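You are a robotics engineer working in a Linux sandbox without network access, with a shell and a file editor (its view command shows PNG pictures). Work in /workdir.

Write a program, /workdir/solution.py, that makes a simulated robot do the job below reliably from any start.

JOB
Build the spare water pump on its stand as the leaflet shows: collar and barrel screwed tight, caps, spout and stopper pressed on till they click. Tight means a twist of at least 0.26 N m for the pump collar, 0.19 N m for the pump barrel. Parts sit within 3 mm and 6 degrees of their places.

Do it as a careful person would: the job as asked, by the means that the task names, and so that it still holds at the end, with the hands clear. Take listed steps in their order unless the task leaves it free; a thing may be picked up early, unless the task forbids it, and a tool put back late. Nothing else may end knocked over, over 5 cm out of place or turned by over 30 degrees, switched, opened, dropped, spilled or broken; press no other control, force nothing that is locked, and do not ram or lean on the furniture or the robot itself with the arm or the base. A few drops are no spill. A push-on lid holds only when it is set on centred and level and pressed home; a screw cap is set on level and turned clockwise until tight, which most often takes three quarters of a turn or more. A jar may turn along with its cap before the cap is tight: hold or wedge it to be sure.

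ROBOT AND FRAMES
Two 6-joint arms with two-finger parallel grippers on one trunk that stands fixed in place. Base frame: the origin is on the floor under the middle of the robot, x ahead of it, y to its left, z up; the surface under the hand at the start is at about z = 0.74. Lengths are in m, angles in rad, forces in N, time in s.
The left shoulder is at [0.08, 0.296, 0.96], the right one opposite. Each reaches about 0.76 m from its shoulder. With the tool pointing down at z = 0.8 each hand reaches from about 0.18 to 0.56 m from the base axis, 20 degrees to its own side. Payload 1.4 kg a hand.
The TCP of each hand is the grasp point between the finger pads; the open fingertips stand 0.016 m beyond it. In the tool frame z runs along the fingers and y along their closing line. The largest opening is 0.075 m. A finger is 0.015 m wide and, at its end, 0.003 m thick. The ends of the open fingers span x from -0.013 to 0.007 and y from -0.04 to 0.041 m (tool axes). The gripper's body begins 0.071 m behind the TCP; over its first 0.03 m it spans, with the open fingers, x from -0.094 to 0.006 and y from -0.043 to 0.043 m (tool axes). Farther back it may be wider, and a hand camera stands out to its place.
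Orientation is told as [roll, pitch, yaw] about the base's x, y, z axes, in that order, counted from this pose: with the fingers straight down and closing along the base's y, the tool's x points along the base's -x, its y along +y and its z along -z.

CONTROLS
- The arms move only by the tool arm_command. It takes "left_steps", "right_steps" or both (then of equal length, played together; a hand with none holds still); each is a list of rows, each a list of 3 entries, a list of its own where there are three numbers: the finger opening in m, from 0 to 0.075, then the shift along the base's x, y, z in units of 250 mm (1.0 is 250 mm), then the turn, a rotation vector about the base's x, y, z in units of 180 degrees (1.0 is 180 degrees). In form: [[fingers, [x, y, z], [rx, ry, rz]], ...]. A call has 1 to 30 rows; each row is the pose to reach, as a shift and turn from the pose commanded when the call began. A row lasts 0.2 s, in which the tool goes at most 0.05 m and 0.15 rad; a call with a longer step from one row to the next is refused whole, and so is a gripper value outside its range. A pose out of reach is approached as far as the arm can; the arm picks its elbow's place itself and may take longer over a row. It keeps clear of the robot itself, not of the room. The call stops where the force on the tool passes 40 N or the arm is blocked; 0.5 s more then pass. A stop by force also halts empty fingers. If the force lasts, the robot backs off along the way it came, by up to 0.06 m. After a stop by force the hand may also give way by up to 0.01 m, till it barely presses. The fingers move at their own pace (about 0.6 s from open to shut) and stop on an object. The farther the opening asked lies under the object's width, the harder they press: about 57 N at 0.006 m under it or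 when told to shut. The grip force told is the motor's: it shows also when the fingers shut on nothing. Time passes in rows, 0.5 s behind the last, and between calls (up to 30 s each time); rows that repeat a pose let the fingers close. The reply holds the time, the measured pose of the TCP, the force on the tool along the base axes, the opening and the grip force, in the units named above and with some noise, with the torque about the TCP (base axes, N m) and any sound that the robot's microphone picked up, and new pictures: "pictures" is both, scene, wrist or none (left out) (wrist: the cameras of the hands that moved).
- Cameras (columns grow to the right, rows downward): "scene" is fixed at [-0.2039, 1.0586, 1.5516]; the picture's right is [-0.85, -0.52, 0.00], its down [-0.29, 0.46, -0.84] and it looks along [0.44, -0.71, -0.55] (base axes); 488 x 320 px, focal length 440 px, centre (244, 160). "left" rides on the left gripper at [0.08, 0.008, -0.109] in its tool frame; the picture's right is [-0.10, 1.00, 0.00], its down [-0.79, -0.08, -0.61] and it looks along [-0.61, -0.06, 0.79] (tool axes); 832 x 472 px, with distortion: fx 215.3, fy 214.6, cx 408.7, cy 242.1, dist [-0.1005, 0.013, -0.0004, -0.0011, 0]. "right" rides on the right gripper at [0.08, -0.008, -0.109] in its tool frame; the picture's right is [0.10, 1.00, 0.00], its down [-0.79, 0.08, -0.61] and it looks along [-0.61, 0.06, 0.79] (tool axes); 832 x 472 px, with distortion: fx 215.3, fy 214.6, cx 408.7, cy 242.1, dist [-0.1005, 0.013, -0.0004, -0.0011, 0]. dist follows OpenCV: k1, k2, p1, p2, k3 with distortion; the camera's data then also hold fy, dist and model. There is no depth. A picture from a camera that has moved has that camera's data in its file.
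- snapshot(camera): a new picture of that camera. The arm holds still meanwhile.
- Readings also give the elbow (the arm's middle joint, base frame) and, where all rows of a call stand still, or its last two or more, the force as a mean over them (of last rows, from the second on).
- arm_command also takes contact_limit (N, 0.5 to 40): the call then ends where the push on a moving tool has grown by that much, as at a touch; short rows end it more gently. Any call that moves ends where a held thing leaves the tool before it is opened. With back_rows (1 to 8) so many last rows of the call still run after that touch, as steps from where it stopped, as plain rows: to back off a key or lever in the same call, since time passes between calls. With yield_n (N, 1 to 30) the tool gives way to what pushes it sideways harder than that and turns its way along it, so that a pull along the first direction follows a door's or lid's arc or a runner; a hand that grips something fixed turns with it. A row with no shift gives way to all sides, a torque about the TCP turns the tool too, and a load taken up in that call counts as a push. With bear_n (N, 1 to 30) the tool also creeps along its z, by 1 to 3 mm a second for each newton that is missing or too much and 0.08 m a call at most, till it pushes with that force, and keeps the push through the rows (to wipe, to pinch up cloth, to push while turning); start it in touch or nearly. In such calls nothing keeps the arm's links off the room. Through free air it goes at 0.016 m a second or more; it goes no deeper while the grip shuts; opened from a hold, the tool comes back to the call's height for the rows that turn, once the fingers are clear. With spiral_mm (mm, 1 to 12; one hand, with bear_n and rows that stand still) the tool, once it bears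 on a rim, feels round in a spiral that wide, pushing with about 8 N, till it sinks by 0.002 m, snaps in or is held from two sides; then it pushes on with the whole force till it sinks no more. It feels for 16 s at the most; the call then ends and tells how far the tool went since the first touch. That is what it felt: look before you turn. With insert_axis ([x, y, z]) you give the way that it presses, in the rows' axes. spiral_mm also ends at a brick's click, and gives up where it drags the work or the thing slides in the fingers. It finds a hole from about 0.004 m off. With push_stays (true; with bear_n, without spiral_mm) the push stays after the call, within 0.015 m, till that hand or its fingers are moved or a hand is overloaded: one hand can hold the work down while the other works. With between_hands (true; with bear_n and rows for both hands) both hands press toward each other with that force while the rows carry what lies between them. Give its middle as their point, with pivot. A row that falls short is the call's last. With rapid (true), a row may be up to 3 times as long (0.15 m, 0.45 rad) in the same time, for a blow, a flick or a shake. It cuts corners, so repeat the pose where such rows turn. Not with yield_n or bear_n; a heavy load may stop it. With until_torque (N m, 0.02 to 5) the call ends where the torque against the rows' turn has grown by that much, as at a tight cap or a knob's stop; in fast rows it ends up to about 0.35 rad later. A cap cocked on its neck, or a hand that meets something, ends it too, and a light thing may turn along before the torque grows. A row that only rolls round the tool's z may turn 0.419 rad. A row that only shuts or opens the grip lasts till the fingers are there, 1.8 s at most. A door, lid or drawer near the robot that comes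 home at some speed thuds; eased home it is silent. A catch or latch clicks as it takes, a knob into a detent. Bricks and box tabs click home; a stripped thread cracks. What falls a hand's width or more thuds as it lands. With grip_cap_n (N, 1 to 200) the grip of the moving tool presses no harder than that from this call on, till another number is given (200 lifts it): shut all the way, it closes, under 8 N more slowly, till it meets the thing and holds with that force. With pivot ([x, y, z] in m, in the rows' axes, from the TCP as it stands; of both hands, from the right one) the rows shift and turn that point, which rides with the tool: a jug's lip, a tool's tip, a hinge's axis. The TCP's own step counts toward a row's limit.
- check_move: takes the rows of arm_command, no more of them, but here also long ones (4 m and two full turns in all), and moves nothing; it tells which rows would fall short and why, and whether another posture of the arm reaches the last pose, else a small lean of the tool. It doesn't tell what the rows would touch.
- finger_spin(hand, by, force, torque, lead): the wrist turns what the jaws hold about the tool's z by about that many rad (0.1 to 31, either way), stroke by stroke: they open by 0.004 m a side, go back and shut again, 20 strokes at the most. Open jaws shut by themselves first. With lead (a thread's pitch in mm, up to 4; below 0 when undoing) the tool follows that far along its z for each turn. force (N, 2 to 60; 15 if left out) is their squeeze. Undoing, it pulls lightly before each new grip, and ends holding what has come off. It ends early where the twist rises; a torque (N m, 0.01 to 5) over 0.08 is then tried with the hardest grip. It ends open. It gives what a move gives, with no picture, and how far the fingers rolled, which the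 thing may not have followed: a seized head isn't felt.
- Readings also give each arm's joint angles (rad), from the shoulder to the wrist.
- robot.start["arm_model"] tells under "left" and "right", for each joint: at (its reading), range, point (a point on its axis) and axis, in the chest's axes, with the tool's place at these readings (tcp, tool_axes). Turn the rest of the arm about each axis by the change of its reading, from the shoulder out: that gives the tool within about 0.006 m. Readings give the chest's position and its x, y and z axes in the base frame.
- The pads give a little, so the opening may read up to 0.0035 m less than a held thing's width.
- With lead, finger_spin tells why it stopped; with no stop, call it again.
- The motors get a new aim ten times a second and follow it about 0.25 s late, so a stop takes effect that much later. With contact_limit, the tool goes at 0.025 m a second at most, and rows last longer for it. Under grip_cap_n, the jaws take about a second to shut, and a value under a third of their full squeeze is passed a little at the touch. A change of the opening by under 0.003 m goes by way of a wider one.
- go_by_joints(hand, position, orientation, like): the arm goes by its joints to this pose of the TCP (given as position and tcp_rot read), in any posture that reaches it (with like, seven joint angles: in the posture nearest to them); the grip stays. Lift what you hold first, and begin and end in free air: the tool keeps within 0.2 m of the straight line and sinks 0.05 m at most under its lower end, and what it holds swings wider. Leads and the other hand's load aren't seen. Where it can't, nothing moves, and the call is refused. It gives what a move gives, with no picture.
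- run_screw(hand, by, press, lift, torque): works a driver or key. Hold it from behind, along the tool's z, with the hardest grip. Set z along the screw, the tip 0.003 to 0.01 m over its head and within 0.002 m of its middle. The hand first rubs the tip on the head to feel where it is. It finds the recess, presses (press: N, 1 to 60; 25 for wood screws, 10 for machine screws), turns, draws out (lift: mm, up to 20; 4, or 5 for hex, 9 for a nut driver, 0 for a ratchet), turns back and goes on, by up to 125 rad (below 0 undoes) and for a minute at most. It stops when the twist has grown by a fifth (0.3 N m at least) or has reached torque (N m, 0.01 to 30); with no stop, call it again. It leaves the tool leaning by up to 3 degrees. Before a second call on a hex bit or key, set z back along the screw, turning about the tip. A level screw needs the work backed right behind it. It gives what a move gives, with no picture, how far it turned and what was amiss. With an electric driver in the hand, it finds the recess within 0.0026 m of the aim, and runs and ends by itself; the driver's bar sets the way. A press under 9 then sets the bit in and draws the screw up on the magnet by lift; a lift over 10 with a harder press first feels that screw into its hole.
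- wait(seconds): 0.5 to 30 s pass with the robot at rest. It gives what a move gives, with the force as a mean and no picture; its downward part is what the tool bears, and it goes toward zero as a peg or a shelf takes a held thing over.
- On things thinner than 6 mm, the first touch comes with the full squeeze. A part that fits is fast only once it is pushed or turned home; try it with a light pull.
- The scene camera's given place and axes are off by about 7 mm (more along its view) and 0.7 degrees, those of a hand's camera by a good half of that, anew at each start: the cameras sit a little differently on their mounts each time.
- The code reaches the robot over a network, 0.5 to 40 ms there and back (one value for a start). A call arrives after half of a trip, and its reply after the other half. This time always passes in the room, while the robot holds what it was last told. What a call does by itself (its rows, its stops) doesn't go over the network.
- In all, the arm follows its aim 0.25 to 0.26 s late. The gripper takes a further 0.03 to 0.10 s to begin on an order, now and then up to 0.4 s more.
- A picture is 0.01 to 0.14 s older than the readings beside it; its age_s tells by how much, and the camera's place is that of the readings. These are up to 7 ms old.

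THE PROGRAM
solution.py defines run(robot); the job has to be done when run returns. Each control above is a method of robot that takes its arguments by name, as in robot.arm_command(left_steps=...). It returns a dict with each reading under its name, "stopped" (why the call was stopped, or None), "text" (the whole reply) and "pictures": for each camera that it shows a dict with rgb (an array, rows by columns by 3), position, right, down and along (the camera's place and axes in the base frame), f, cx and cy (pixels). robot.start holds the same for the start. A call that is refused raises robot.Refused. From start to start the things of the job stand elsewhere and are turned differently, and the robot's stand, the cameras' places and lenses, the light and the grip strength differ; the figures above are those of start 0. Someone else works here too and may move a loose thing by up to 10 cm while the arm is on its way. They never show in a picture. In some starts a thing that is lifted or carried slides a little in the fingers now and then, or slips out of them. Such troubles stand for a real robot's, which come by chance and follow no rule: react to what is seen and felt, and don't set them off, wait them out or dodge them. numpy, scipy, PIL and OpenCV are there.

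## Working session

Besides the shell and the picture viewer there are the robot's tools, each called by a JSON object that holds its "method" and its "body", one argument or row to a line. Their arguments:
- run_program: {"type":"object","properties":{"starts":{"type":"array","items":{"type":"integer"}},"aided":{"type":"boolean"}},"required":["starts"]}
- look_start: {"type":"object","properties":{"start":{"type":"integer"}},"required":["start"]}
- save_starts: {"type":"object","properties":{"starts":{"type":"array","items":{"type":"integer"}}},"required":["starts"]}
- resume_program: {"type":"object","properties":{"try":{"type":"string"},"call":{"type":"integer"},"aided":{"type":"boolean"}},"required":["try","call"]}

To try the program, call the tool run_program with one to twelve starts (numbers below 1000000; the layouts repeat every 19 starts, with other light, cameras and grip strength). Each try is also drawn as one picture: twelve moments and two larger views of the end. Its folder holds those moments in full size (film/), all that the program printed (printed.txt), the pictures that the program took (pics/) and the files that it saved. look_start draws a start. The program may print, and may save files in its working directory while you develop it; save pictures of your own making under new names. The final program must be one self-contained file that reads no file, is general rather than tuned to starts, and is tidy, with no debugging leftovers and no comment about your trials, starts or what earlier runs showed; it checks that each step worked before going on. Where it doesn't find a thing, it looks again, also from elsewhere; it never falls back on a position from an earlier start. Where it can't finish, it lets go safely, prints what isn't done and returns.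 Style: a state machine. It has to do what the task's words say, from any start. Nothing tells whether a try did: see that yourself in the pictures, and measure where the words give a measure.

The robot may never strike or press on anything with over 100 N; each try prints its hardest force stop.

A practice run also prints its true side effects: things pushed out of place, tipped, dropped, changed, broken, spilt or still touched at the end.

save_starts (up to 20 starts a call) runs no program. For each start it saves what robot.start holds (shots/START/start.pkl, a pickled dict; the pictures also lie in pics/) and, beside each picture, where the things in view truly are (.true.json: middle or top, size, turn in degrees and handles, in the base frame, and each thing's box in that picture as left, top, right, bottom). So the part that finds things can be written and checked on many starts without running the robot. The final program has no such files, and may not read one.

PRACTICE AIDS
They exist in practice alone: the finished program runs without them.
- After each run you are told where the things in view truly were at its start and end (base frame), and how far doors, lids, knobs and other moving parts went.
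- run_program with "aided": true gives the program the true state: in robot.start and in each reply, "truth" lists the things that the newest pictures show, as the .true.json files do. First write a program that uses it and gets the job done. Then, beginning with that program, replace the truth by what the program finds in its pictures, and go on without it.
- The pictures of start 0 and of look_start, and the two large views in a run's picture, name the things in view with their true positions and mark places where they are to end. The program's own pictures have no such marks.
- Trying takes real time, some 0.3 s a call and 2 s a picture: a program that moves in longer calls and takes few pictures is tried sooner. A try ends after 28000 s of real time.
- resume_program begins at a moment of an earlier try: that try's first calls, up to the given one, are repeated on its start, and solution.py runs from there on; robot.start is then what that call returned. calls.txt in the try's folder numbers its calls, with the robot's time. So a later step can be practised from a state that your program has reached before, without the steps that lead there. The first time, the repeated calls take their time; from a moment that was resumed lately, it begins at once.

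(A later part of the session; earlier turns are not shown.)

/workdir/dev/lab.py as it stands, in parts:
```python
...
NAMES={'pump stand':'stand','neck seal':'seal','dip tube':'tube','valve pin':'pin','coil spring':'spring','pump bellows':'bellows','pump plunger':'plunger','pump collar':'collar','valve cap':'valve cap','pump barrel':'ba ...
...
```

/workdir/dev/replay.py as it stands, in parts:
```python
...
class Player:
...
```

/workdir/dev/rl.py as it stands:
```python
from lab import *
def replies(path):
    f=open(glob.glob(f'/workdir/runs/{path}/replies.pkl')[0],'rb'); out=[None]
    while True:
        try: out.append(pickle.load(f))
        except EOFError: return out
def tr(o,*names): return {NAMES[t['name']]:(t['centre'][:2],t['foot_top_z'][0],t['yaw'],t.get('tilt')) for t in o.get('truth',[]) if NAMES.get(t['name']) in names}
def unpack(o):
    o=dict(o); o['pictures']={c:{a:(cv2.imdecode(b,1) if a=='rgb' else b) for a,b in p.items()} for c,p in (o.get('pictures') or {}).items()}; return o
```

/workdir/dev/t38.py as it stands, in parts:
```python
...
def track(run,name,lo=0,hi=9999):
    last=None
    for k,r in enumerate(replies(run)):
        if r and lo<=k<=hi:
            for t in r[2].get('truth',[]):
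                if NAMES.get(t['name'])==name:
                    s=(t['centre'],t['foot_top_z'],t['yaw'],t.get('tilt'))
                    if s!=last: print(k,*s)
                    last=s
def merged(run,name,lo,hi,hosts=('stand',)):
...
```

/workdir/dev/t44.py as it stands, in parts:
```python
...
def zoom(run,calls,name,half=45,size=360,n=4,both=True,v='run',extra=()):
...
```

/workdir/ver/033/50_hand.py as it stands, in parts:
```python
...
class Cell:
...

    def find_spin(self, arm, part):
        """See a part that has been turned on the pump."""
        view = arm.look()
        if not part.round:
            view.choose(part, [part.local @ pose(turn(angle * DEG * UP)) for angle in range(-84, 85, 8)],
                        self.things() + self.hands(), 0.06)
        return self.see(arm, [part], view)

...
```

{"method": "run_program", "body": {
  "starts": [37,36,35,32,30,28,27,26,24,20,23,33],
  "aided": true
}}

```text
start 37: the program ran to its end; ended at 1477 s after 584 calls; force stops 0; side effects: none; picture: runs/033_start37/film.png
truly, at the start (base frame, m): pump stand middle [0.381, 0.039, 0.794], turned -89.0 degrees; neck seal middle [0.29, 0.301, 0.754], turned -123.0 degrees; dip tube middle [0.323, 0.417, 0.791], turned 83.0 degrees; valve pin middle [0.263, 0.235, 0.758], turned -168.0 degrees; coil spring middle [0.253, 0.119, 0.766], turned -57.0 degrees; pump bellows middle [0.51, -0.396, 0.76], turned -143.0 degrees; pump plunger middle [0.343, -0.295, 0.769], turned -98.0 degrees; pump collar middle [0.439, 0.32, 0.766], turned 149.0 degrees; valve cap middle [0.368, -0.078, 0.76], turned 36.0 degrees; pump barrel middle [0.519, -0.232, 0.77], turned -31.0 degrees; push cap middle [0.232, 0.021, 0.758],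 turned 98.0 degrees; pump spout middle [0.3, -0.202, 0.784], turned -89.0 degrees; vent stopper middle [0.267, -0.297, 0.761], turned -24.0 degrees; pump board middle [0.331, 0.038, 0.759], turned -89.0 degrees; pump leaflet middle [0.618, 0.052, 0.873], turned -92.0 degrees; white lead middle [0.444, -0.54, 0.743]
truly, at the end (base frame, m): pump stand middle [0.377, 0.037, 0.794], turned -92.0 degrees; pump plunger middle [0.377, 0.036, 0.899], turned -47.0 degrees; pump collar middle [0.376, 0.035, 0.843], turned -40.0 degrees; pump barrel middle [0.377, 0.037, 0.871], turned -25.0 degrees; push cap middle [0.377, 0.036, 0.918], turned -137.0 degrees; pump spout middle [0.33, -0.02, 0.879], turned -40.0 degrees; vent stopper middle [0.402, 0.066, 0.863], turned -69.0 degrees; white lead middle [0.444, -0.54, 0.743]; white plug middle [0.535, -0.504, 0.747], turned -90.0 degrees; white plug middle [0.535, -0.576, 0.747], turned -90.0 degrees; red plug middle [0.54, -0.694, 0.747], turned -90.0 degrees
 seal:L0 u colla:L12 u <54 The push cap was not at its place.>r SEARCH ssssss tube:L12 u pin:L12 <206 The pin has shifted in the fingers.>u <209 Setback: something is in the way of the left hand.>u valve:L12 u sprin:L12 u bello:R50 bello:L52 ur plung:R24 u barre:R36 ussssss push :L-15 u spout:R12 u stopp:L44 u <584 The pump is built.> calls 584 cpu 159 mem 211

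start 36: the program ran to its end; ended at 1446 s after 583 calls; force stops 0; side effects: none; picture: runs/033_start36/film.png
truly, at the start (base frame, m): pump stand middle [0.481, 0.004, 0.794], turned -102.0 degrees; neck seal middle [0.434, 0.439, 0.754], turned -152.0 degrees; dip tube middle [0.391, 0.175, 0.791], turned 117.0 degrees; valve pin middle [0.301, 0.383, 0.758], turned 106.0 degrees; coil spring middle [0.301, 0.09, 0.766], turned 50.0 degrees; pump bellows middle [0.278, -0.047, 0.769], turned 119.0 degrees; pump plunger middle [0.46, -0.351, 0.769], turned -106.0 degrees; pump collar middle [0.504, 0.276, 0.766], turned -24.0 degrees; valve cap middle [0.411, 0.372, 0.76], turned -62.0 degrees; pump barrel middle [0.545, -0.354, 0.77], turned 65.0 degrees; push cap middle [0.255, -0.215, 0.758], turned 8.0 degrees; pump spout middle [0.35, -0.19, 0.784], turned -91.0 degrees; vent stopper middle [0.26, -0.171, 0.761], turned 96.0 degrees; pump board middle [0.388, 0.05, 0.759], turned -91.0 degrees; white lead middle [0.494, -0.54, 0.743]; white plug middle [0.585, -0.504, 0.747], turned -90.0 degrees
truly, at the end (base frame, m): pump stand middle [0.384, -0.063, 0.794], turned -103.0 degrees; pump plunger middle [0.383, -0.062, 0.899], turned -61.0 degrees; pump collar middle [0.383, -0.065, 0.843], turned -21.0 degrees; pump barrel middle [0.384, -0.063, 0.871], turned 120.0 degrees; push cap middle [0.383, -0.062, 0.918], turned -41.0 degrees; pump spout middle [0.357, -0.132, 0.879], turned -21.0 degrees; vent stopper middle [0.398, -0.028, 0.863], turned 71.0 degrees; white lead middle [0.494, -0.54, 0.743]; white plug middle [0.585, -0.504, 0.747], turned -90.0 degrees; white plug middle [0.585, -0.576, 0.747], turned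 -90.0 degrees
 SLIDE stand:R24 seal:L12 u colla:L12 ussssss tube:L24 ur pin:L12 u valve:L12 u sprin:R12 u bello:R12 urr plung:R12 u barre:R36 ussssss push :R12 u spout:R24 urrr stopp:L36 ur <538 Setback: the stopper doesn't sit right.> stopp:L44 u <583 The pump is built.> calls 583 cpu 139 mem 199

start 35: the program ran to its end; ended at 1315 s after 535 calls; force stops 0; side effects: none; picture: runs/033_start35/film.png
truly, at the start (base frame, m): pump stand middle [0.369, -0.027, 0.794], turned 38.0 degrees; neck seal middle [0.318, 0.221, 0.754], turned -134.0 degrees; dip tube middle [0.339, 0.294, 0.791], turned -90.0 degrees; valve pin middle [0.531, 0.062, 0.758], turned -173.0 degrees; coil spring middle [0.403, 0.318, 0.766], turned -17.0 degrees; pump bellows middle [0.503, 0.194, 0.769], turned 80.0 degrees; pump plunger middle [0.549, -0.113, 0.769], turned -114.0 degrees; pump collar middle [0.531, 0.34, 0.766], turned 7.0 degrees; valve cap middle [0.328, 0.352, 0.76], turned 137.0 degrees; pump barrel middle [0.514, -0.352, 0.771], turned -95.0 degrees; push cap middle [0.367, 0.129, 0.758], turned 143.0 degrees; pump spout middle [0.405, -0.171, 0.784], turned -89.0 degrees; vent stopper middle [0.362, -0.334, 0.761], turned 126.0 degrees; pump board middle [0.435, 0.069, 0.759], turned -89.0 degrees; white lead middle [0.544, -0.54, 0.743]
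truly, at the end (base frame, m): pump stand middle [0.369, -0.027, 0.794], turned 38.0 degrees; pump plunger middle [0.369, -0.027, 0.899], turned -90.0 degrees; pump collar middle [0.368, -0.029, 0.843], turned -32.0 degrees; pump barrel middle [0.369, -0.027, 0.871], turned -23.0 degrees; push cap middle [0.369, -0.027, 0.918], turned 125.0 degrees; pump spout middle [0.33, -0.091, 0.879], turned -31.0 degrees; vent stopper middle [0.389, 0.005, 0.863], turned -165.0 degrees; white lead middle [0.544, -0.54, 0.743]; white plug middle [0.635, -0.504, 0.747], turned -90.0 degrees
 seal:L12 u colla:L12 ussssss tube:L12 u pin:L24 u valve:L12 u sprin:L12 u bello:L12 <279 The bellows was not at its place; found it again.> <279 Setback: the bellows has moved.> bello:L12 u plung:R24 u barre:R24 ussssss push :L12 u spout:R12 u stopp:R12 u <535 The pump is built.> calls 535 cpu 129 mem 199

start 32: the program ran to its end; ended at 1671 s after 677 calls; force stops 0; side effects: none; picture: runs/033_start32/film.png
truly, at the start (base frame, m): pump stand middle [0.433, 0.08, 0.794], turned 77.0 degrees; neck seal middle [0.289, 0.064, 0.754], turned 8.0 degrees; dip tube middle [0.353, 0.36, 0.791], turned 119.0 degrees; valve pin middle [0.397, 0.478, 0.749], turned 64.0 degrees; coil spring middle [0.244, 0.184, 0.766], turned 29.0 degrees; pump bellows middle [0.247, -0.102, 0.769], turned -91.0 degrees; pump plunger middle [0.465, -0.15, 0.769], turned -95.0 degrees; pump collar middle [0.485, 0.434, 0.766], turned 20.0 degrees; valve cap middle [0.263, 0.283, 0.76], turned -84.0 degrees; pump barrel middle [0.209, -0.196, 0.774], turned -122.0 degrees; push cap middle [0.556, -0.202, 0.749], turned -59.0 degrees; pump spout middle [0.304, -0.19, 0.784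], turned -90.0 degrees; vent stopper middle [0.33, -0.349, 0.761], turned 36.0 degrees; pump board middle [0.338, 0.05, 0.759], turned -90.0 degrees
truly, at the end (base frame, m): pump stand middle [0.433, 0.079, 0.794], turned 76.0 degrees; pump collar middle [0.432, 0.078, 0.843], turned -37.0 degrees; pump barrel middle [0.433, 0.079, 0.871], turned -24.0 degrees; push cap middle [0.434, 0.08, 0.918], turned -49.0 degrees; pump spout middle [0.388, 0.019, 0.879], turned -37.0 degrees; white lead middle [0.444, -0.54, 0.743]; white plug middle [0.535, -0.504, 0.747], turned -90.0 degrees; white plug middle [0.535, -0.576, 0.747], turned -90.0 degrees; loudspeaker middle [0.663, -0.5, 0.816], turned -90.0 degrees
 seal:L0 u colla:L0 ussssss tube:L12 u pin:L12 u valve:L12 u sprin:L0 u bello:L12 ur plung:L36 u barre:L52 ussssss push :R36 u spout:R24 u stopp:R0 stopp:L44 u <554 Setback: the stopper doesn't go in.>u <579 Setback: the stopper doesn't go in.>u <603 Setback: the stopper doesn't go in.>u <632 Setback: the stopper doesn't go in.> stopp:L0 u <677 The pump is built.> calls 677 cpu 174 mem 199

start 30: the program ran to its end; ended at 1334 s after 521 calls; force stops 0; side effects: none; picture: runs/033_start30/film.png
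truly, at the start (base frame, m): pump stand middle [0.348, 0.082, 0.794], turned 51.0 degrees; neck seal middle [0.211, 0.04, 0.754], turned 176.0 degrees; dip tube middle [0.452, 0.418, 0.791], turned -70.0 degrees; valve pin middle [0.472, 0.171, 0.758], turned 110.0 degrees; coil spring middle [0.222, 0.148, 0.766], turned 38.0 degrees; pump bellows middle [0.396, -0.268, 0.769], turned -144.0 degrees; pump plunger middle [0.411, -0.061, 0.769], turned -108.0 degrees; pump collar middle [0.233, 0.385, 0.766], turned -61.0 degrees; valve cap middle [0.489, 0.044, 0.76], turned -5.0 degrees; pump barrel middle [0.252, -0.109, 0.774], turned 134.0 degrees; push cap middle [0.532, -0.323, 0.749], turned -122.0 degrees; pump spout middle [0.304, -0.19, 0.784], turned -90.0 degrees; vent stopper middle [0.46, -0.241, 0.761], turned -163.0 degrees; pump board middle [0.338, 0.05, 0.759], turned -90.0 degrees; pump leaflet middle [0.636, -0.031, 0.873], turned -94.0 degrees
truly, at the end (base frame, m): pump stand middle [0.348, 0.082, 0.794], turned 51.0 degrees; pump plunger middle [0.349, 0.083, 0.899], turned -100.0 degrees; pump collar middle [0.347, 0.082, 0.843], turned -61.0 degrees; pump barrel middle [0.348, 0.082, 0.871], turned 178.0 degrees; push cap middle [0.349, 0.083, 0.918], turned -94.0 degrees; pump spout middle [0.283, 0.046, 0.879], turned -61.0 degrees; white lead middle [0.444, -0.54, 0.743]; white plug middle [0.535, -0.504, 0.747], turned -90.0 degrees; white plug middle [0.535, -0.576, 0.747], turned -90.0 degrees
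 seal:L-15 u colla:L-15 ussssss tube:L12 u pin:L0 u valve:L12 u sprin:L0 ur bello:R24 urrrrr plung:L12 u barre:L12 ussssss push :R36 u spout:R12 ur stopp:R0 stopp:L0 u <521 The pump is built.> calls 521 cpu 149 mem 203

start 28: the program ran to its end; ended at 1467 s after 599 calls; force stops 0; side effects: none; picture: runs/033_start28/film.png
truly, at the start (base frame, m): pump stand middle [0.488, 0.2, 0.794], turned -90.0 degrees; neck seal middle [0.509, 0.585, 0.754], turned 75.0 degrees; dip tube middle [0.592, 0.503, 0.791], turned 90.0 degrees; valve pin middle [0.57, 0.288, 0.758], turned -54.0 degrees; coil spring middle [0.362, 0.265, 0.766], turned 141.0 degrees; pump bellows middle [0.42, -0.19, 0.769], turned 55.0 degrees; pump plunger middle [0.657, -0.142, 0.76], turned -160.0 degrees; pump collar middle [0.367, 0.578, 0.766], turned -44.0 degrees; valve cap middle [0.523, 0.31, 0.76], turned -17.0 degrees; pump barrel middle [0.485, -0.096, 0.774], turned -16.0 degrees; push cap middle [0.365, 0.085, 0.758], turned -124.0 degrees; pump spout middle [0.404, -0.04, 0.784], turned -90.0 degrees; vent stopper middle [0.481, -0.001, 0.761], turned 112.0 degrees; white lead middle [0.544, -0.39, 0.743]; white plug middle [0.635, -0.426, 0.747], turned -90.0 degrees; pump board middle [0.438, 0.2, 0.759], turned -90.0 degrees
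truly, at the end (base frame, m): pump stand middle [0.403, 0.096, 0.794], turned -94.0 degrees; pump collar middle [0.401, 0.095, 0.843], turned -54.0 degrees; pump barrel middle [0.403, 0.096, 0.871], turned 6.0 degrees; push cap middle [0.403, 0.096, 0.918], turned -150.0 degrees; pump spout middle [0.342, 0.053, 0.879], turned -55.0 degrees; white lead middle [0.544, -0.39, 0.743]; pump board middle [0.438, 0.2, 0.759], turned -90.0 degrees; white plug middle [0.635, -0.426, 0.747], turned -90.0 degrees
 push :L0 SLIDE stand:L0 seal:L24 ur colla:L0 <80 The collar was not at its place; found it again.> <80 Setback: the collar has moved.> colla:L0 ussssss tube:L36 <175 Setback: the fingers didn't close on the tube.> tube:L36 <187 Setback: the fingers didn't close on the tube.> tube:L44 <197 Setback: the fingers didn't close on the tube.> tube:L52 u pin:L12 u valve:L12 u sprin:L12 u bello:R36 urr plung:R52 u barre:R36 ussssss push :L12 u spout:R36 u stopp:L0 u <599 The pump is built.> calls 599 cpu 144 mem 201

start 27: the program ran to its end; ended at 1329 s after 553 calls; force stops 0; side effects: none; picture: runs/033_start27/film.png
truly, at the start (base frame, m): pump stand middle [0.486, 0.157, 0.794], turned 73.0 degrees; neck seal middle [0.36, 0.165, 0.754], turned 107.0 degrees; dip tube middle [0.323, 0.539, 0.791], turned -150.0 degrees; valve pin middle [0.561, 0.05, 0.758], turned -77.0 degrees; coil spring middle [0.553, 0.38, 0.766], turned -70.0 degrees; pump bellows middle [0.301, 0.058, 0.769], turned -3.0 degrees; pump plunger middle [0.468, -0.172, 0.769], turned 174.0 degrees; pump collar middle [0.334, 0.261, 0.766], turned 159.0 degrees; valve cap middle [0.498, 0.386, 0.76], turned 173.0 degrees; pump barrel middle [0.335, -0.123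, 0.774], turned -106.0 degrees; push cap middle [0.438, 0.351, 0.758], turned 107.0 degrees; pump spout middle [0.404, -0.04, 0.784], turned -90.0 degrees; vent stopper middle [0.358, 0.037, 0.761], turned 12.0 degrees; pump board middle [0.438, 0.2, 0.759], turned -90.0 degrees; pump leaflet middle [0.721, 0.273, 0.873], turned -88.0 degrees
truly, at the end (base frame, m): pump stand middle [0.479, 0.162, 0.794], turned 76.0 degrees; pump collar middle [0.478, 0.16, 0.843], turned -38.0 degrees; pump barrel middle [0.479, 0.162, 0.871], turned -69.0 degrees; push cap middle [0.48, 0.162, 0.918], turned 71.0 degrees; pump spout middle [0.433, 0.103, 0.879], turned -38.0 degrees; white lead middle [0.544, -0.39, 0.743]; pump board middle [0.438, 0.2, 0.759], turned -90.0 degrees; white plug middle [0.635, -0.426, 0.747], turned -90.0 degrees; white plug middle [0.635, -0.354, 0.747], turned -90.0 degrees
 seal:L0 SLIDE stand:L0 seal:L12 ur colla:L0 ussssss tube:L12 u pin:L24 u valve:L12 u sprin:L12 ur bello:L12 ur plung:R44 u barre:L12 ussssss push :L12 u spout:L24 u stopp:L0 u <553 The pump is built.> calls 553 cpu 123 mem 200

start 26: the program ran to its end; ended at 1375 s after 551 calls; force stops 0; side effects: none; picture: runs/033_start26/film.png
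truly, at the start (base frame, m): pump stand middle [0.385, 0.152, 0.794], turned -90.0 degrees; neck seal middle [0.282, 0.549, 0.754], turned 151.0 degrees; dip tube middle [0.48, 0.4, 0.791], turned 83.0 degrees; valve pin middle [0.468, 0.091, 0.758], turned -9.0 degrees; coil spring middle [0.341, 0.259, 0.766], turned 108.0 degrees; pump bellows middle [0.221, 0.202, 0.769], turned -170.0 degrees; pump plunger middle [0.393, -0.084, 0.769], turned -169.0 degrees; pump collar middle [0.438, 0.548, 0.766], turned 80.0 degrees; valve cap middle [0.26, 0.475, 0.76], turned -153.0 degrees; pump barrel middle [0.385, -0.193, 0.774], turned 38.0 degrees; push cap middle [0.353, 0.348, 0.758], turned 110.0 degrees; pump spout middle [0.302, -0.089, 0.784], turned -90.0 degrees; vent stopper middle [0.341, -0.268, 0.752], turned 156.0 degrees; white lead middle [0.444, -0.44, 0.743]; white plug middle [0.535, -0.404, 0.747], turned -90.0 degrees; pump board middle [0.335, 0.151, 0.759], turned -90.0 degrees
truly, at the end (base frame, m): pump stand middle [0.384, 0.151, 0.794], turned -91.0 degrees; pump collar middle [0.382, 0.15, 0.843], turned -68.0 degrees; pump barrel middle [0.384, 0.151, 0.871], turned 77.0 degrees; push cap middle [0.384, 0.152, 0.918], turned 14.0 degrees; pump spout middle [0.315, 0.123, 0.879], turned -68.0 degrees; white lead middle [0.444, -0.44, 0.743]; white plug middle [0.535, -0.476, 0.747], turned -90.0 degrees; white plug middle [0.535, -0.404, 0.747], turned -90.0 degrees; red plug middle [0.54, -0.594, 0.747], turned -90.0 degrees; pump board middle [0.335, 0.151, 0.759], turned -90.0 degrees; loudspeaker middle [0.663, -0.4, 0.816], turned -90.0 degrees
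 seal:L0 u colla:L0 ussssss tube:L12 u pin:L0 ur valve:L0 u sprin:L0 ur bello:L0 ur plung:L12 u barre:R36 ussssss push :L0 u spout:L12 u stopp:R0 stopp:L0 u <551 The pump is built.> calls 551 cpu 150 mem 199

start 24: the program ran to its end; ended at 1268 s after 522 calls; force stops 0; side effects: none; picture: runs/033_start24/film.png
truly, at the start (base frame, m): pump stand middle [0.426, 0.161, 0.794], turned -90.0 degrees; neck seal middle [0.51, 0.277, 0.754], turned -8.0 degrees; dip tube middle [0.256, 0.41, 0.791], turned 7.0 degrees; valve pin middle [0.395, 0.568, 0.758], turned -123.0 degrees; coil spring middle [0.318, 0.399, 0.766], turned -47.0 degrees; pump bellows middle [0.24, 0.132, 0.769], turned 135.0 degrees; pump plunger middle [0.287, 0.02, 0.769], turned -114.0 degrees; pump collar middle [0.417, 0.38, 0.766], turned -73.0 degrees; valve cap middle [0.501, 0.444, 0.76], turned 72.0 degrees; pump barrel middle [0.466, 0.036, 0.774], turned -24.0 degrees; push cap middle [0.312, 0.304, 0.758], turned -176.0 degrees; pump spout middle [0.34, -0.079, 0.784], turned -90.0 degrees; vent stopper middle [0.364, -0.204, 0.761], turned -43.0 degrees; pump board middle [0.376, 0.161, 0.759], turned -90.0 degrees
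truly, at the end (base frame, m): pump stand middle [0.425, 0.159, 0.794], turned -92.0 degrees; pump plunger middle [0.425, 0.159, 0.899], turned -61.0 degrees; pump collar middle [0.424, 0.158, 0.843], turned -41.0 degrees; pump barrel middle [0.425, 0.159, 0.871], turned -16.0 degrees; push cap middle [0.425, 0.159, 0.918], turned -95.0 degrees; pump spout middle [0.376, 0.103, 0.879], turned -41.0 degrees; vent stopper middle [0.45, 0.188, 0.863], turned -114.0 degrees; white lead middle [0.494, -0.44, 0.743]; white plug middle [0.585, -0.476, 0.747], turned -90.0 degrees; white plug middle [0.585, -0.404, 0.747], turned -90.0 degrees; pump board middle [0.376, 0.161, 0.759], turned -90.0 degrees; red plug middle [0.59, -0.594, 0.747], turned -90.0 degrees
 seal:L0 <16 The seal was not at its place; found it again.> <16 Setback: the seal has moved.> seal:L0 <19 The seal was not at its place; found it again.> <19 Setback: the seal has moved.> seal:L0 u colla:L0 ussssss tube:L12 u pin:L0 u valve:L0 u sprin:L12 u bello:L0 ur plung:L12 u barre:L12 urssssss push :L0 u spout:R36 u stopp:L52 u <522 The pump is built.> calls 522 cpu 121 mem 202

start 20: the program ran to its end; ended at 1396 s after 487 calls; force stops 0; side effects: none; picture: runs/033_start20/film.png
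truly, at the start (base frame, m): pump stand middle [0.273, 0.069, 0.794], turned 52.0 degrees; neck seal middle [0.314, 0.395, 0.754], turned -171.0 degrees; dip tube middle [0.489, 0.387, 0.791], turned -13.0 degrees; valve pin middle [0.297, 0.543, 0.758], turned 151.0 degrees; coil spring middle [0.468, 0.479, 0.766], turned 134.0 degrees; pump bellows middle [0.434, -0.022, 0.769], turned -66.0 degrees; pump plunger middle [0.276, -0.217, 0.769], turned -157.0 degrees; pump collar middle [0.37, 0.293, 0.766], turned 76.0 degrees; valve cap middle [0.205, 0.454, 0.76], turned -86.0 degrees; pump barrel middle [0.392, -0.226, 0.774], turned -141.0 degrees; push cap middle [0.27, 0.249, 0.758], turned 155.0 degrees; pump spout middle [0.304, -0.082, 0.784], turned -90.0 degrees; vent stopper middle [0.213, -0.118, 0.761], turned 66.0 degrees; pump board middle [0.338, 0.158, 0.759], turned -90.0 degrees
truly, at the end (base frame, m): pump stand middle [0.273, 0.069, 0.794], turned 52.0 degrees; pump plunger middle [0.272, 0.069, 0.899], turned -174.0 degrees; pump collar middle [0.272, 0.068, 0.843], turned -46.0 degrees; pump barrel middle [0.273, 0.069, 0.871], turned -110.0 degrees; push cap middle [0.272, 0.069, 0.918], turned -175.0 degrees; pump spout middle [0.22, 0.017, 0.879], turned -46.0 degrees; vent stopper middle [0.3, 0.096, 0.863], turned 114.0 degrees; white lead middle [0.444, -0.44, 0.743]; white plug middle [0.535, -0.476, 0.747], turned -90.0 degrees; white plug middle [0.535, -0.404, 0.747], turned -90.0 degrees; pump board middle [0.338, 0.158, 0.759], turned -90.0 degrees; red plug middle [0.54, -0.594, 0.747], turned -90.0 degrees; loudspeaker middle [0.663, -0.4, 0.816], turned -90.0 degrees
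 seal:L0 u colla:L0 ussssss tube:L12 u pin:L0 u valve:L-15 u sprin:L0 u bello:L12 u plung:R12 u barre:R12 ussssss push :L0 u spout:R12 u stopp:L-15 u <487 The pump is built.> calls 487 cpu 334 mem 199

start 23: the program ran to its end; ended at 1478 s after 591 calls; force stops 0; side effects: none; picture: runs/033_start23/film.png
truly, at the start (base frame, m): pump stand middle [0.401, 0.003, 0.794], turned -134.0 degrees; neck seal middle [0.468, 0.351, 0.754], turned 167.0 degrees; dip tube middle [0.243, 0.243, 0.791], turned -157.0 degrees; valve pin middle [0.491, 0.217, 0.758], turned 84.0 degrees; coil spring middle [0.516, 0.264, 0.762], turned 122.0 degrees; pump bellows middle [0.339, -0.406, 0.769], turned 25.0 degrees; pump plunger middle [0.464, -0.423, 0.766], turned 65.0 degrees; pump collar middle [0.224, 0.061, 0.766], turned 88.0 degrees; valve cap middle [0.297, 0.361, 0.76], turned -43.0 degrees; pump barrel middle [0.366, -0.162, 0.774], turned -174.0 degrees; push cap middle [0.466, -0.257, 0.758], turned 54.0 degrees; pump spout middle [0.303, -0.24, 0.784], turned -90.0 degrees; vent stopper middle [0.198, -0.187, 0.761], turned -24.0 degrees; pump board middle [0.338, 0.0, 0.759], turned -90.0 degrees; pump leaflet middle [0.64, -0.097, 0.873], turned -87.0 degrees; white lead middle [0.444, -0.59, 0.743]
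truly, at the end (base frame, m): pump stand middle [0.376, 0.001, 0.794], turned -137.0 degrees; pump collar middle [0.375, 0.0, 0.843], turned -41.0 degrees; pump barrel middle [0.376, 0.001, 0.871], turned -153.0 degrees; push cap middle [0.375, 0.001, 0.918], turned 105.0 degrees; pump spout middle [0.328, -0.055, 0.879], turned -41.0 degrees; vent stopper middle [0.401, 0.03, 0.863], turned 7.0 degrees; white lead middle [0.444, -0.59, 0.743]; white plug middle [0.535, -0.554, 0.747], turned -90.0 degrees; white plug middle [0.535, -0.626, 0.747], turned -90.0 degrees
 SLIDE stand:R12 seal:L12 u colla:L-15 ussssss tube:L12 u pin:L12 u valve:L12 u sprin:L24 u bello:R12 ur plung:R12 u barre:R12 ussssss push :R12 u spout:R12 u stopp:L0 <486 The stopper was not at its place.> <486 Setback: the stopper has moved.> SEARCH stopp:L0 <512 The stopper was not at its place.> <512 Setback: the stopper has moved.> SEARCH stopp:L0 <538 The stopper was not at its place.> <538 Setback: the stopper has moved.> SEARCH stopp:L-15 u <591 The pump is built.> calls 591 cpu 158 mem 212

start 33: the program ran to its end; ended at 1568 s after 612 calls; force stops 0; side effects: none; picture: runs/033_start33/film.png
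truly, at the start (base frame, m): pump stand middle [0.555, -0.014, 0.794], turned -165.0 degrees; neck seal middle [0.353, 0.087, 0.754], turned -133.0 degrees; dip tube middle [0.436, 0.404, 0.791], turned -63.0 degrees; valve pin middle [0.549, 0.146, 0.758], turned -180.0 degrees; coil spring middle [0.632, 0.276, 0.766], turned -142.0 degrees; pump bellows middle [0.505, -0.404, 0.769], turned -171.0 degrees; pump plunger middle [0.355, -0.277, 0.769], turned 101.0 degrees; pump collar middle [0.571, 0.423, 0.763], turned -129.0 degrees; valve cap middle [0.583, 0.21, 0.76], turned -120.0 degrees; pump barrel middle [0.4, -0.16, 0.774], turned 179.0 degrees; push cap middle [0.616, -0.164, 0.758], turned 128.0 degrees; pump spout middle [0.453, -0.242, 0.784], turned -89.0 degrees; vent stopper middle [0.39, -0.017, 0.761], turned -71.0 degrees; pump board middle [0.483, -0.002, 0.759], turned -89.0 degrees
truly, at the end (base frame, m): pump stand middle [0.42, -0.113, 0.794], turned -163.0 degrees; pump plunger middle [0.421, -0.113, 0.899], turned 121.0 degrees; pump collar middle [0.419, -0.112, 0.843], turned -127.0 degrees; pump barrel middle [0.42, -0.113, 0.871], turned -171.0 degrees; push cap middle [0.421, -0.113, 0.918], turned 136.0 degrees; pump spout middle [0.36, -0.069, 0.879], turned -127.0 degrees; vent stopper middle [0.451, -0.136, 0.863], turned -109.0 degrees; white lead middle [0.594, -0.59, 0.743]
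 barre:R24 SLIDE stand:R36 seal:R0 u colla:L24 ussssss tube:L36 <176 Setback: the fingers didn't close on the tube.> tube:L44 <185 Setback: the fingers didn't close on the tube.> tube:L36 <191 The tube was not at its place; found it again.> <191 Setback: the tube has moved.> tube:L52 urrrrrrrrrrrrrr pin:L36 urr valve:L36 ur sprin:L36 ur bello:R12 ur plung:R12 u barre:R36 ussssss push :R24 u spout:R24 u stopp:R0 u <612 The pump is built.> calls 612 cpu 144 mem 212
```

```bash
cd /workdir/dev; cat > fin.py <<'E'
from rl import *
Z={'seal':.831,'collar':.826,'tube':.776,'pin':.85,'valve cap':.85,'spring':.846,'bellows':.846,'barrel':.846,'plunger':.879,'push cap':.909,'spout':.847,'stopper':.851}
for run in sorted(glob.glob(f'/workdir/runs/{sys.argv[1]}_*')):
    R=replies(run.split('/')[-1]); last={}; stand=None
    for k,r in enumerate(R[1:],1):
        T={NAMES.get(t['name']):t for t in r[2].get('truth',[]) or []}
        stand=T.get('stand',stand)
        for n,t in T.items():
            if n in Z: last[n]=(k,t,stand)
    s=run[-7:]
    for n,(k,t,st) in last.items():
        dz=round(1000*(t['foot_top_z'][0]-Z[n])); off=np.linalg.norm(np.subtract(t['centre'],st['centre'])[:2])*1000
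        if dz or t.get('tilt',0)>1 or (off>1.5 and n not in('collar','spout','stopper')): s+=' [%s@%d dz%d off%.1f t%s]'%(n,k,dz,off,t.get('tilt'))
    snd=[(k,w) for k,r in enumerate(R[1:],1) for w in re.findall(r'snap|pop|thud|crack',str(r[2].get('heard','')))]
    print(s,' '.join('%s%d'%(w[:2],k) for k,w in snd))
E
python fin.py 033; cat tp.sh t44.py t38.py
```

```text
start20 sn215 sn423 sn455 sn480
start23 sn231 sn444 sn476 sn584
start24 sn233 sn445 sn488 sn514
start26 sn227 sn459 sn497 sn544
start27 sn256 sn481 sn513 sn546
start28 sn297 sn517 sn558 sn592
start30 sn209 sn424 sn459 sn514
start32 sn237 sn457 sn491 sn670
start33 sn315 sn540 sn568 sn605
start35 sn241 sn469 sn497 sn528
start36 sn244 sn466 sn498 sn533 po534 sn576
start37 [pin@267 dz0 off2.2 t0] sn263 sn505 sn538 sn576
#!/bin/bash
# tp.sh run from to : marks and calls of tap.txt, short
awk -v a=$2 -v b=$3 '/^[0-9]/{n=$1} n>=a&&n<=b' /workdir/runs/$1/tap.txt | sed -e 's/ | $//' -e 's/stops so far: [0-9]*//' -e 's/; the commanded pose is now the measured one//' -e 's/\] \[[-0-9.,]*\] \(0\.0[0-9]*\)/] \1/' | grep -v "camer=" | cut -c1-${4:-170}
from t38 import *
def zoom(run,calls,name,half=45,size=360,n=4,both=True,v='run',extra=()):
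    got={}
    def hook(job,P):
        st=job.cell.study
        def study(arm,view,*a,**k):
            r=st(arm,view,*a,**k)
            if P.n in calls:
                b=job.cell.parts[name]; c=np.rint(view.pixels(carry(b.pose(),b.middle))); box=(c[0]-half,c[1]-half,c[0]+half,c[1]+half)
                ims=[draw(view,B,job.cell.things()+job.cell.hands(),scale=size/2/half,gain=1.3,box=box) for B in ([],job.cell.things()+[x.fingers for x in job.cell.arms])]
                cv2.putText(ims[0],str(P.n),(5,25),0,0.8,(255,0,0),2); got[P.n]=ims if both else ims[1:]
            return r
        job.cell.study=study
    job,P=rep(run,max(calls),hook,v); sheet([i for p in got.values() for i in p],n); return job,P
if __name__=='__main__':
    job,P=zoom('031_start31',[551,553,555,558],'stopper')
    for n in('stand','collar','spout'): print(n,np.degrees(heading(job.cell.parts[n].pose()[:,0])),job.cell.parts[n].place(),truth(P,558,n))
    c=job.cell.parts['collar']; print(np.sqrt(job.cell.belief.spread.diagonal()[c.slot]))
from replay import *
def pics(run,calls,n=2,box=(100,0,730,440),scale=1.25,gain=1.5):
    ims=[]
    def hook(job,P):
        st=job.cell.study
        def study(arm,view,*a,**k):
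            r=st(arm,view,*a,**k)
            if P.n in calls:
                im=draw(view,job.cell.things()+[arm.fingers],job.cell.things()+job.cell.hands(),scale=scale,gain=gain,box=box)
                cv2.putText(im,str(P.n),(5,25),0,0.8,(255,255,0),2); got[P.n]=im
            return r
        job.cell.study=study
    got={}
    job,P=rep(run,max(calls),hook); sheet(got.values(),n); return job,P
def raw(run,calls,n=2,box=(100,0,730,440),scale=1.25,gain=1.5):
    R=replies(run); ims=[]
    for c in calls:
        p=list(unpack(R[c][2])['pictures'].values())[0]['rgb']; x0,y0,x1,y1=box
        im=cv2.resize(np.clip(p[y0:y1,x0:x1]*gain,0,255).astype(np.uint8),None,fx=scale,fy=scale,interpolation=cv2.INTER_CUBIC); cv2.putText(im,str(c),(5,25),0,0.8,(255,255,0),2); ims.append(im)
    sheet(ims,n)
def track(run,name,lo=0,hi=9999):
    last=None
    for k,r in enumerate(replies(run)):
        if r and lo<=k<=hi:
            for t in r[2].get('truth',[]):
                if NAMES.get(t['name'])==name:
                    s=(t['centre'],t['foot_top_z'],t['yaw'],t.get('tilt'))
                    if s!=last: print(k,*s)
                    last=s
def merged(run,name,lo,hi,hosts=('stand',)):
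    R=replies(run); last=None; n=0; T={}
    for l in open(f'/workdir/runs/{run}/tap.txt'):
        if l[0].isdigit():
            n=int(l.split()[0]); f=l.split()[-0:]; force=[w for w in l.split('|')[0].split() if w.startswith('[')]; note=l.split('|')[1].strip().replace('stops so far: 1','')[:70]
            for t in R[n][2].get('truth',[]): T[NAMES.get(t['name'])]=t
            if force: fz=force[1]
            if note and lo<=n<=hi: print('   ',n,note)
        elif lo<=n<=hi:
            t=T[name]; s=T['stand']['centre']
            w=l[3:].strip()
            if w.startswith('see'): w=' '.join(w.split()[:2])+' '+' '.join(a+b for a,b in zip(w.split(),w.split()[1:]) if a==name[:5].strip())+' '+w[w.find('seat'):]*('seat' in w)
            print(n,w[:110],'| %d,%d,%d t%d'%(1000*(t['centre'][0]-s[0]),1000*(t['centre'][1]-s[1]),1000*(t['foot_top_z'][0]-0.749-STEPS[name].seat),t['tilt']),fz if w[:4] in('glid','rock') else '')
```

```bash
cd /workdir/dev; python - <<'E'
from t44 import *
merged('033_start37','pin',196,240)
track('033_start37','push cap',0,70)
zoom('033_start37',[201,203,206,208],'pin',half=50)
E
./tp.sh 033_start28 168 200 150
```

```text
197 STATE pick pin | -117,195,-101 t0 
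197 take pin:L12 open 18 cost 0.2 | -117,195,-101 t0 
199 see l pin0.77  | -117,195,-101 t0 
200 settle (0.8,-0.6,3.1) lag (0.8,0.0,2.2) | -117,195,-101 t0 
201 settle (-0.4,-0.2,0.7) lag (0.9,0.0,2.0) | -117,195,-101 t0 
204 see l pin0.61  | -119,196,-70 t0 
204 STATE fit pin | -119,196,-70 t0 
206 PRINT The pin has shifted in the fingers. | 3,0,35 t1 
206 see l pin0.72 seat(8.1,-4.3,30.3) t21.4 inhand(1.1,-0.2,17.7) p-8.2 | 3,0,35 t1 
208 see r pin0.47 seat(5.7,-2.4,33.3) t21.7 inhand(3.3,-0.0,14.0) p-8.5 | 3,-1,35 t1 
209 PRINT Setback: something is in the way of the left hand. | 26,-24,6 t13 
209 STATE recover pin | 26,-24,6 t13 
211 STATE fit pin | 29,-27,23 t10 
214 see l pin0.78 seat(-1.6,1.5,26.2) t1.9 inhand(3.2,0.1,14.1) p-8.4 | -2,0,26 t20 
216 see r pin0.54 seat(-1.7,0.4,28.6) t1.9 inhand(4.4,0.2,11.8) p-8.4 | -2,0,26 t20 
218 settle (-1.0,0.4,-2.2) lag (0.9,0.1,2.9) | -1,1,7 t20 
219 see r pin0.52 seat(-1.1,0.6,10.5) t0.3 inhand(4.5,0.2,11.7) p-8.3 | -1,1,7 t20 
220 see l pin0.68 seat(-0.9,1.0,10.3) t0.2 inhand(4.6,0.2,11.5) p-8.1 | -1,1,7 t20 
223 settle (-0.7,0.4,0.2) lag (1.0,-0.5,2.9) | 0,1,10 t20 
224 see r pin0.57 seat(-0.6,0.4,12.8) t0.0 inhand(4.6,0.2,11.4) p-8.1 | 0,1,10 t20 
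225 see l pin0.65 seat(-0.5,1.0,12.9) t0.0 inhand(4.7,0.2,11.4) p-8.0 | 0,1,10 t20 
227 settle (0.1,0.1,-0.4) lag (0.6,-0.4,2.4) | 0,0,9 t20 
228 glide  seat(-0.6,-1.1,7.0) t0.6 inhand(4.7,0.2,11.4) p-8.0 | 0,0,4 t20 [0.2,-0.4,0.2]
229 glide  seat(0.1,-0.8,3.1) t0.5 inhand(4.7,0.2,11.4) p-8.0 | 1,0,0 t20 [-0.3,1.0,0.9]
232 STATE check pin | 1,0,0 t20 
233 see l pin0.87 seat(1.2,1.5,3.5) t1.4 | 1,0,0 t20 
234 see r pin0.61 seat(1.5,2.0,2.0) t1.6 | 1,0,0 t20 
234 PRINT The pin is in place. | 1,0,0 t20 
236 STATE pick valve cap | 1,0,0 t20 
236 take valve:L12 open 18 cost 0.1 | 1,0,0 t20 
238 see l   | 1,0,0 t20 
239 settle (-0.7,1.4,-3.0) lag (0.9,-1.1,4.3) | 1,0,0 t20 
1 [0.232, 0.021, 0.758] [0.749, 0.766] 98.0 0
The seal is in place.
The push cap was not at its place.
The collar is in place.
The tube is in place.
The pin has shifted in the fingers.
168 left_=9 [0.4031,0.094,0.8736] [-1.7,1.5,-1.6] 0.0751
## STATE check collar
## see l finge 0.58 spout 0.79 stand 0.30 colla 0.93 holde 0.29 barre 0.94 sprin 0.57  seat(0.2,0.1,0.5) t0.6
## PRINT The collar is in place.
170 left_=16 [0.2873,0.4599,1.0172] [1.4,0.5,1.2] 0.0751
## STATE pick tube
## take tube:L36 open 18 cost 0.6
171 left_=12 [0.5842,0.5058,0.8759] [-3.8,-1.6,0.4] 0.039
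## see l finge 0.95 tube 0.88 
173 left_=13 [0.5882,0.5014,0.8712] [1.3,0.1,1.0] 0.039
## settle (-1.1,0.5,0.8) lag (1.0,-0.7,0.7)
174 left_=17 [0.5895,0.5007,0.8408] [1.8,1.1,-0.1] 0.039
## settle (0.2,-0.6,-0.3) lag (0.9,-0.6,0.7)
175 left_=3 grip_=30 [0.5895,0.5002,0.8406] [0.5,-0.2,-0.7] 0.0256
## PRINT Setback: the fingers didn't close on the tube.
## STATE recover tube
176 left_=1 [0.5895,0.5003,0.8408] [-0.4,0.5,0.8] 0.0256
177 left_=3 [0.5897,0.4996,0.8405] [-0.2,0.5,-0.4] 0.0396
178 left_=9 [0.5893,0.4996,0.8682] [-5.9,-1.6,-0.8] 0.0396
179 left_=13 [0.2933,0.4612,1.02] [2.6,1.5,1.1] 0.0396
## STATE pick tube
## take tube:L36 open 18 cost 1.1
180 left_=12 [0.5847,0.5024,0.8745] [-3.4,-1.3,0.3] 0.0396
## see l finge 0.95 pin 0.86 tube 0.88 
182 left_=13 [0.5887,0.5002,0.8676] [-5.0,-1.6,-1.5] 0.0396
## settle (-0.5,-0.6,-3.1) lag (1.1,-0.4,2.6)
183 left_=17 [0.5872,0.5003,0.8376] [-1.3,-1.9,0.0] 0.0396
184 left_=13 [0.5883,0.5,0.8405] [-1.2,-0.7,-0.3] 0.0396
185 left_=13 [0.5886,0.5,0.8401] [-0.1,-0.2,-0.1] 0.0396
186 left_=13 [0.5891,0.5006,0.841] [-1.7,0.8,-0.3] 0.0396
## settle (-0.2,-0.7,-0.2) lag (2.8,0.6,5.8)
187 left_=3 grip_=30 [0.5892,0.5004,0.8412] [-0.5,0.4,-0.1] 0.0254
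## PRINT Setback: the fingers didn't close on the tube.
## STATE recover tube
188 left_=1 [0.5892,0.5004,0.8408] [-1.4,-0.8,0.8] 0.0254
189 left_=3 [0.5893,0.5004,0.8412] [-0.8,-0.1,-0.4] 0.0396
190 left_=8 [0.5898,0.5012,0.8667] [3.2,0.8,-1.2] 0.0396
191 left_=13 [0.298,0.4607,1.0239] [1.1,0.4,0.4] 0.0396
## STATE pick tube
## take tube:L44 open 18 cost 0.8
192 left_=12 [0.5841,0.505,0.878] [-3.6,-1.2,0.6] 0.0396
## see l finge 0.97 tube 0.87 
194 left_=13 [0.5895,0.5009,0.8728] [1.2,0.3,0.3] 0.0396
## settle (1.0,0.5,2.5) lag (2.4,0.4,4.4)
195 left_=18 [0.591,0.501,0.8457] [0.7,-0.1,1.0] 0.0396
196 left_=13 [0.5888,0.5012,0.841] [0.0,-0.4,-0.9] 0.0396
## settle (0.4,0.5,0.3) lag (0.9,-0.1,0.8)
197 left_=3 grip_=30 [0.5889,0.5009,0.841] [0.5,0.4,0.1] 0.0255
## PRINT Setback: the fingers didn't close on the tube.
## STATE recover tube
198 left_=1 [0.5889,0.5009,0.841] [0.3,0.0,-0.1] 0.0255
199 left_=3 [0.5888,0.5008,0.8412] [0.2,0.6,0.2] 0.0394
200 left_=9 [0.5866,0.5015,0.869] [1.6,0.4,0.2] 0.0394
```

View /workdir/v/a.png

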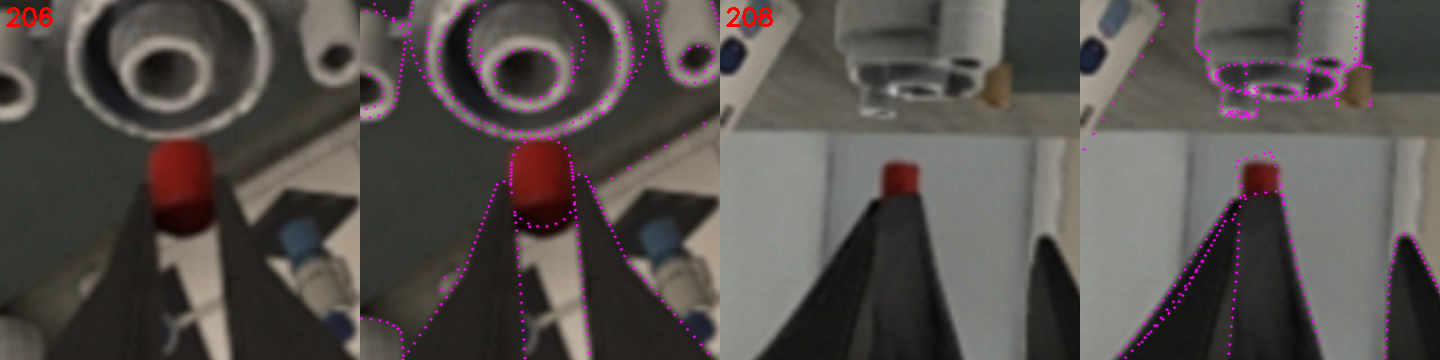

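```bash
cd /workdir/dev; df -h /workdir /tmp | cat; du -sh /workdir/runs; cat > dump.py <<'E'
from replay import *
import lab,io
def dump(run):
    P=Player(run,9999); job=Job(P); cell=job.cell; out={}
    class Pk(pickle.Pickler):
        def persistent_id(s,o): return 'robot' if o is P else None
    kinds={}
    for nm in ('see','inspect','examine','find_spin'):
        def mk(nm,g):
            def h(self,arm,*a,**k):
                if P.n+1 not in out and (nm!='see' or len(a)<2):
                    b=io.BytesIO(); Pk(b).dump((cell,arm,a)); out[P.n+1]=(nm,b.getvalue())
                return g(self,arm,*a,**k)
            return h
        kinds[nm]=getattr(Cell,nm); setattr(Cell,nm,mk(nm,kinds[nm]))
    lab.print=lambda *a:None
    try: job.run()
    except Stop: pass
    del lab.print
    for nm,g in kinds.items(): setattr(Cell,nm,g)
    pickle.dump(out,open(f'/workdir/ck/looks_{run}.pkl','wb')); print(run,len(out),P.n,flush=True)
class Looks:
    def __init__(s,run): s.run=run; s.D=pickle.load(open(f'/workdir/ck/looks_{run}.pkl','rb')); s.R=replies(run)
    def calls(s,*kinds): return [n for n,(k,_) in s.D.items() if k in kinds or not kinds]
    def truth(s,n): return {NAMES.get(t['name']):t for t in s.R[n][2].get('truth',[])}
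    def get(s,n):
        class Rb:
            Refused=Exception
            def snapshot(r,camera): return unpack(s.R[n][2])
        class U(pickle.Unpickler):
            def persistent_load(u,i): return Rb()
        return U(io.BytesIO(s.D[n][1])).load()
if __name__=='__main__':
    for r in sys.argv[1:]: dump(r)
E
R=($(ls ../runs | grep ^033)); (python dump.py ${R[@]:0:6} > /tmp/a.txt 2>&1 & python dump.py ${R[@]:6:6} > /tmp/b.txt 2>&1; wait; cat /tmp/a.txt /tmp/b.txt); du -sh ../ck
```

```text
Filesystem      Size  Used Avail Use% Mounted on
/dev/vda        252G  5.3G   76G   7% /
/dev/vda        252G  5.3G   76G   7% /
3.5G	/workdir/runs
Still running in the background as job /tmp/bash_jobs.1000/96a2df7d1523 (pid 8197).
```

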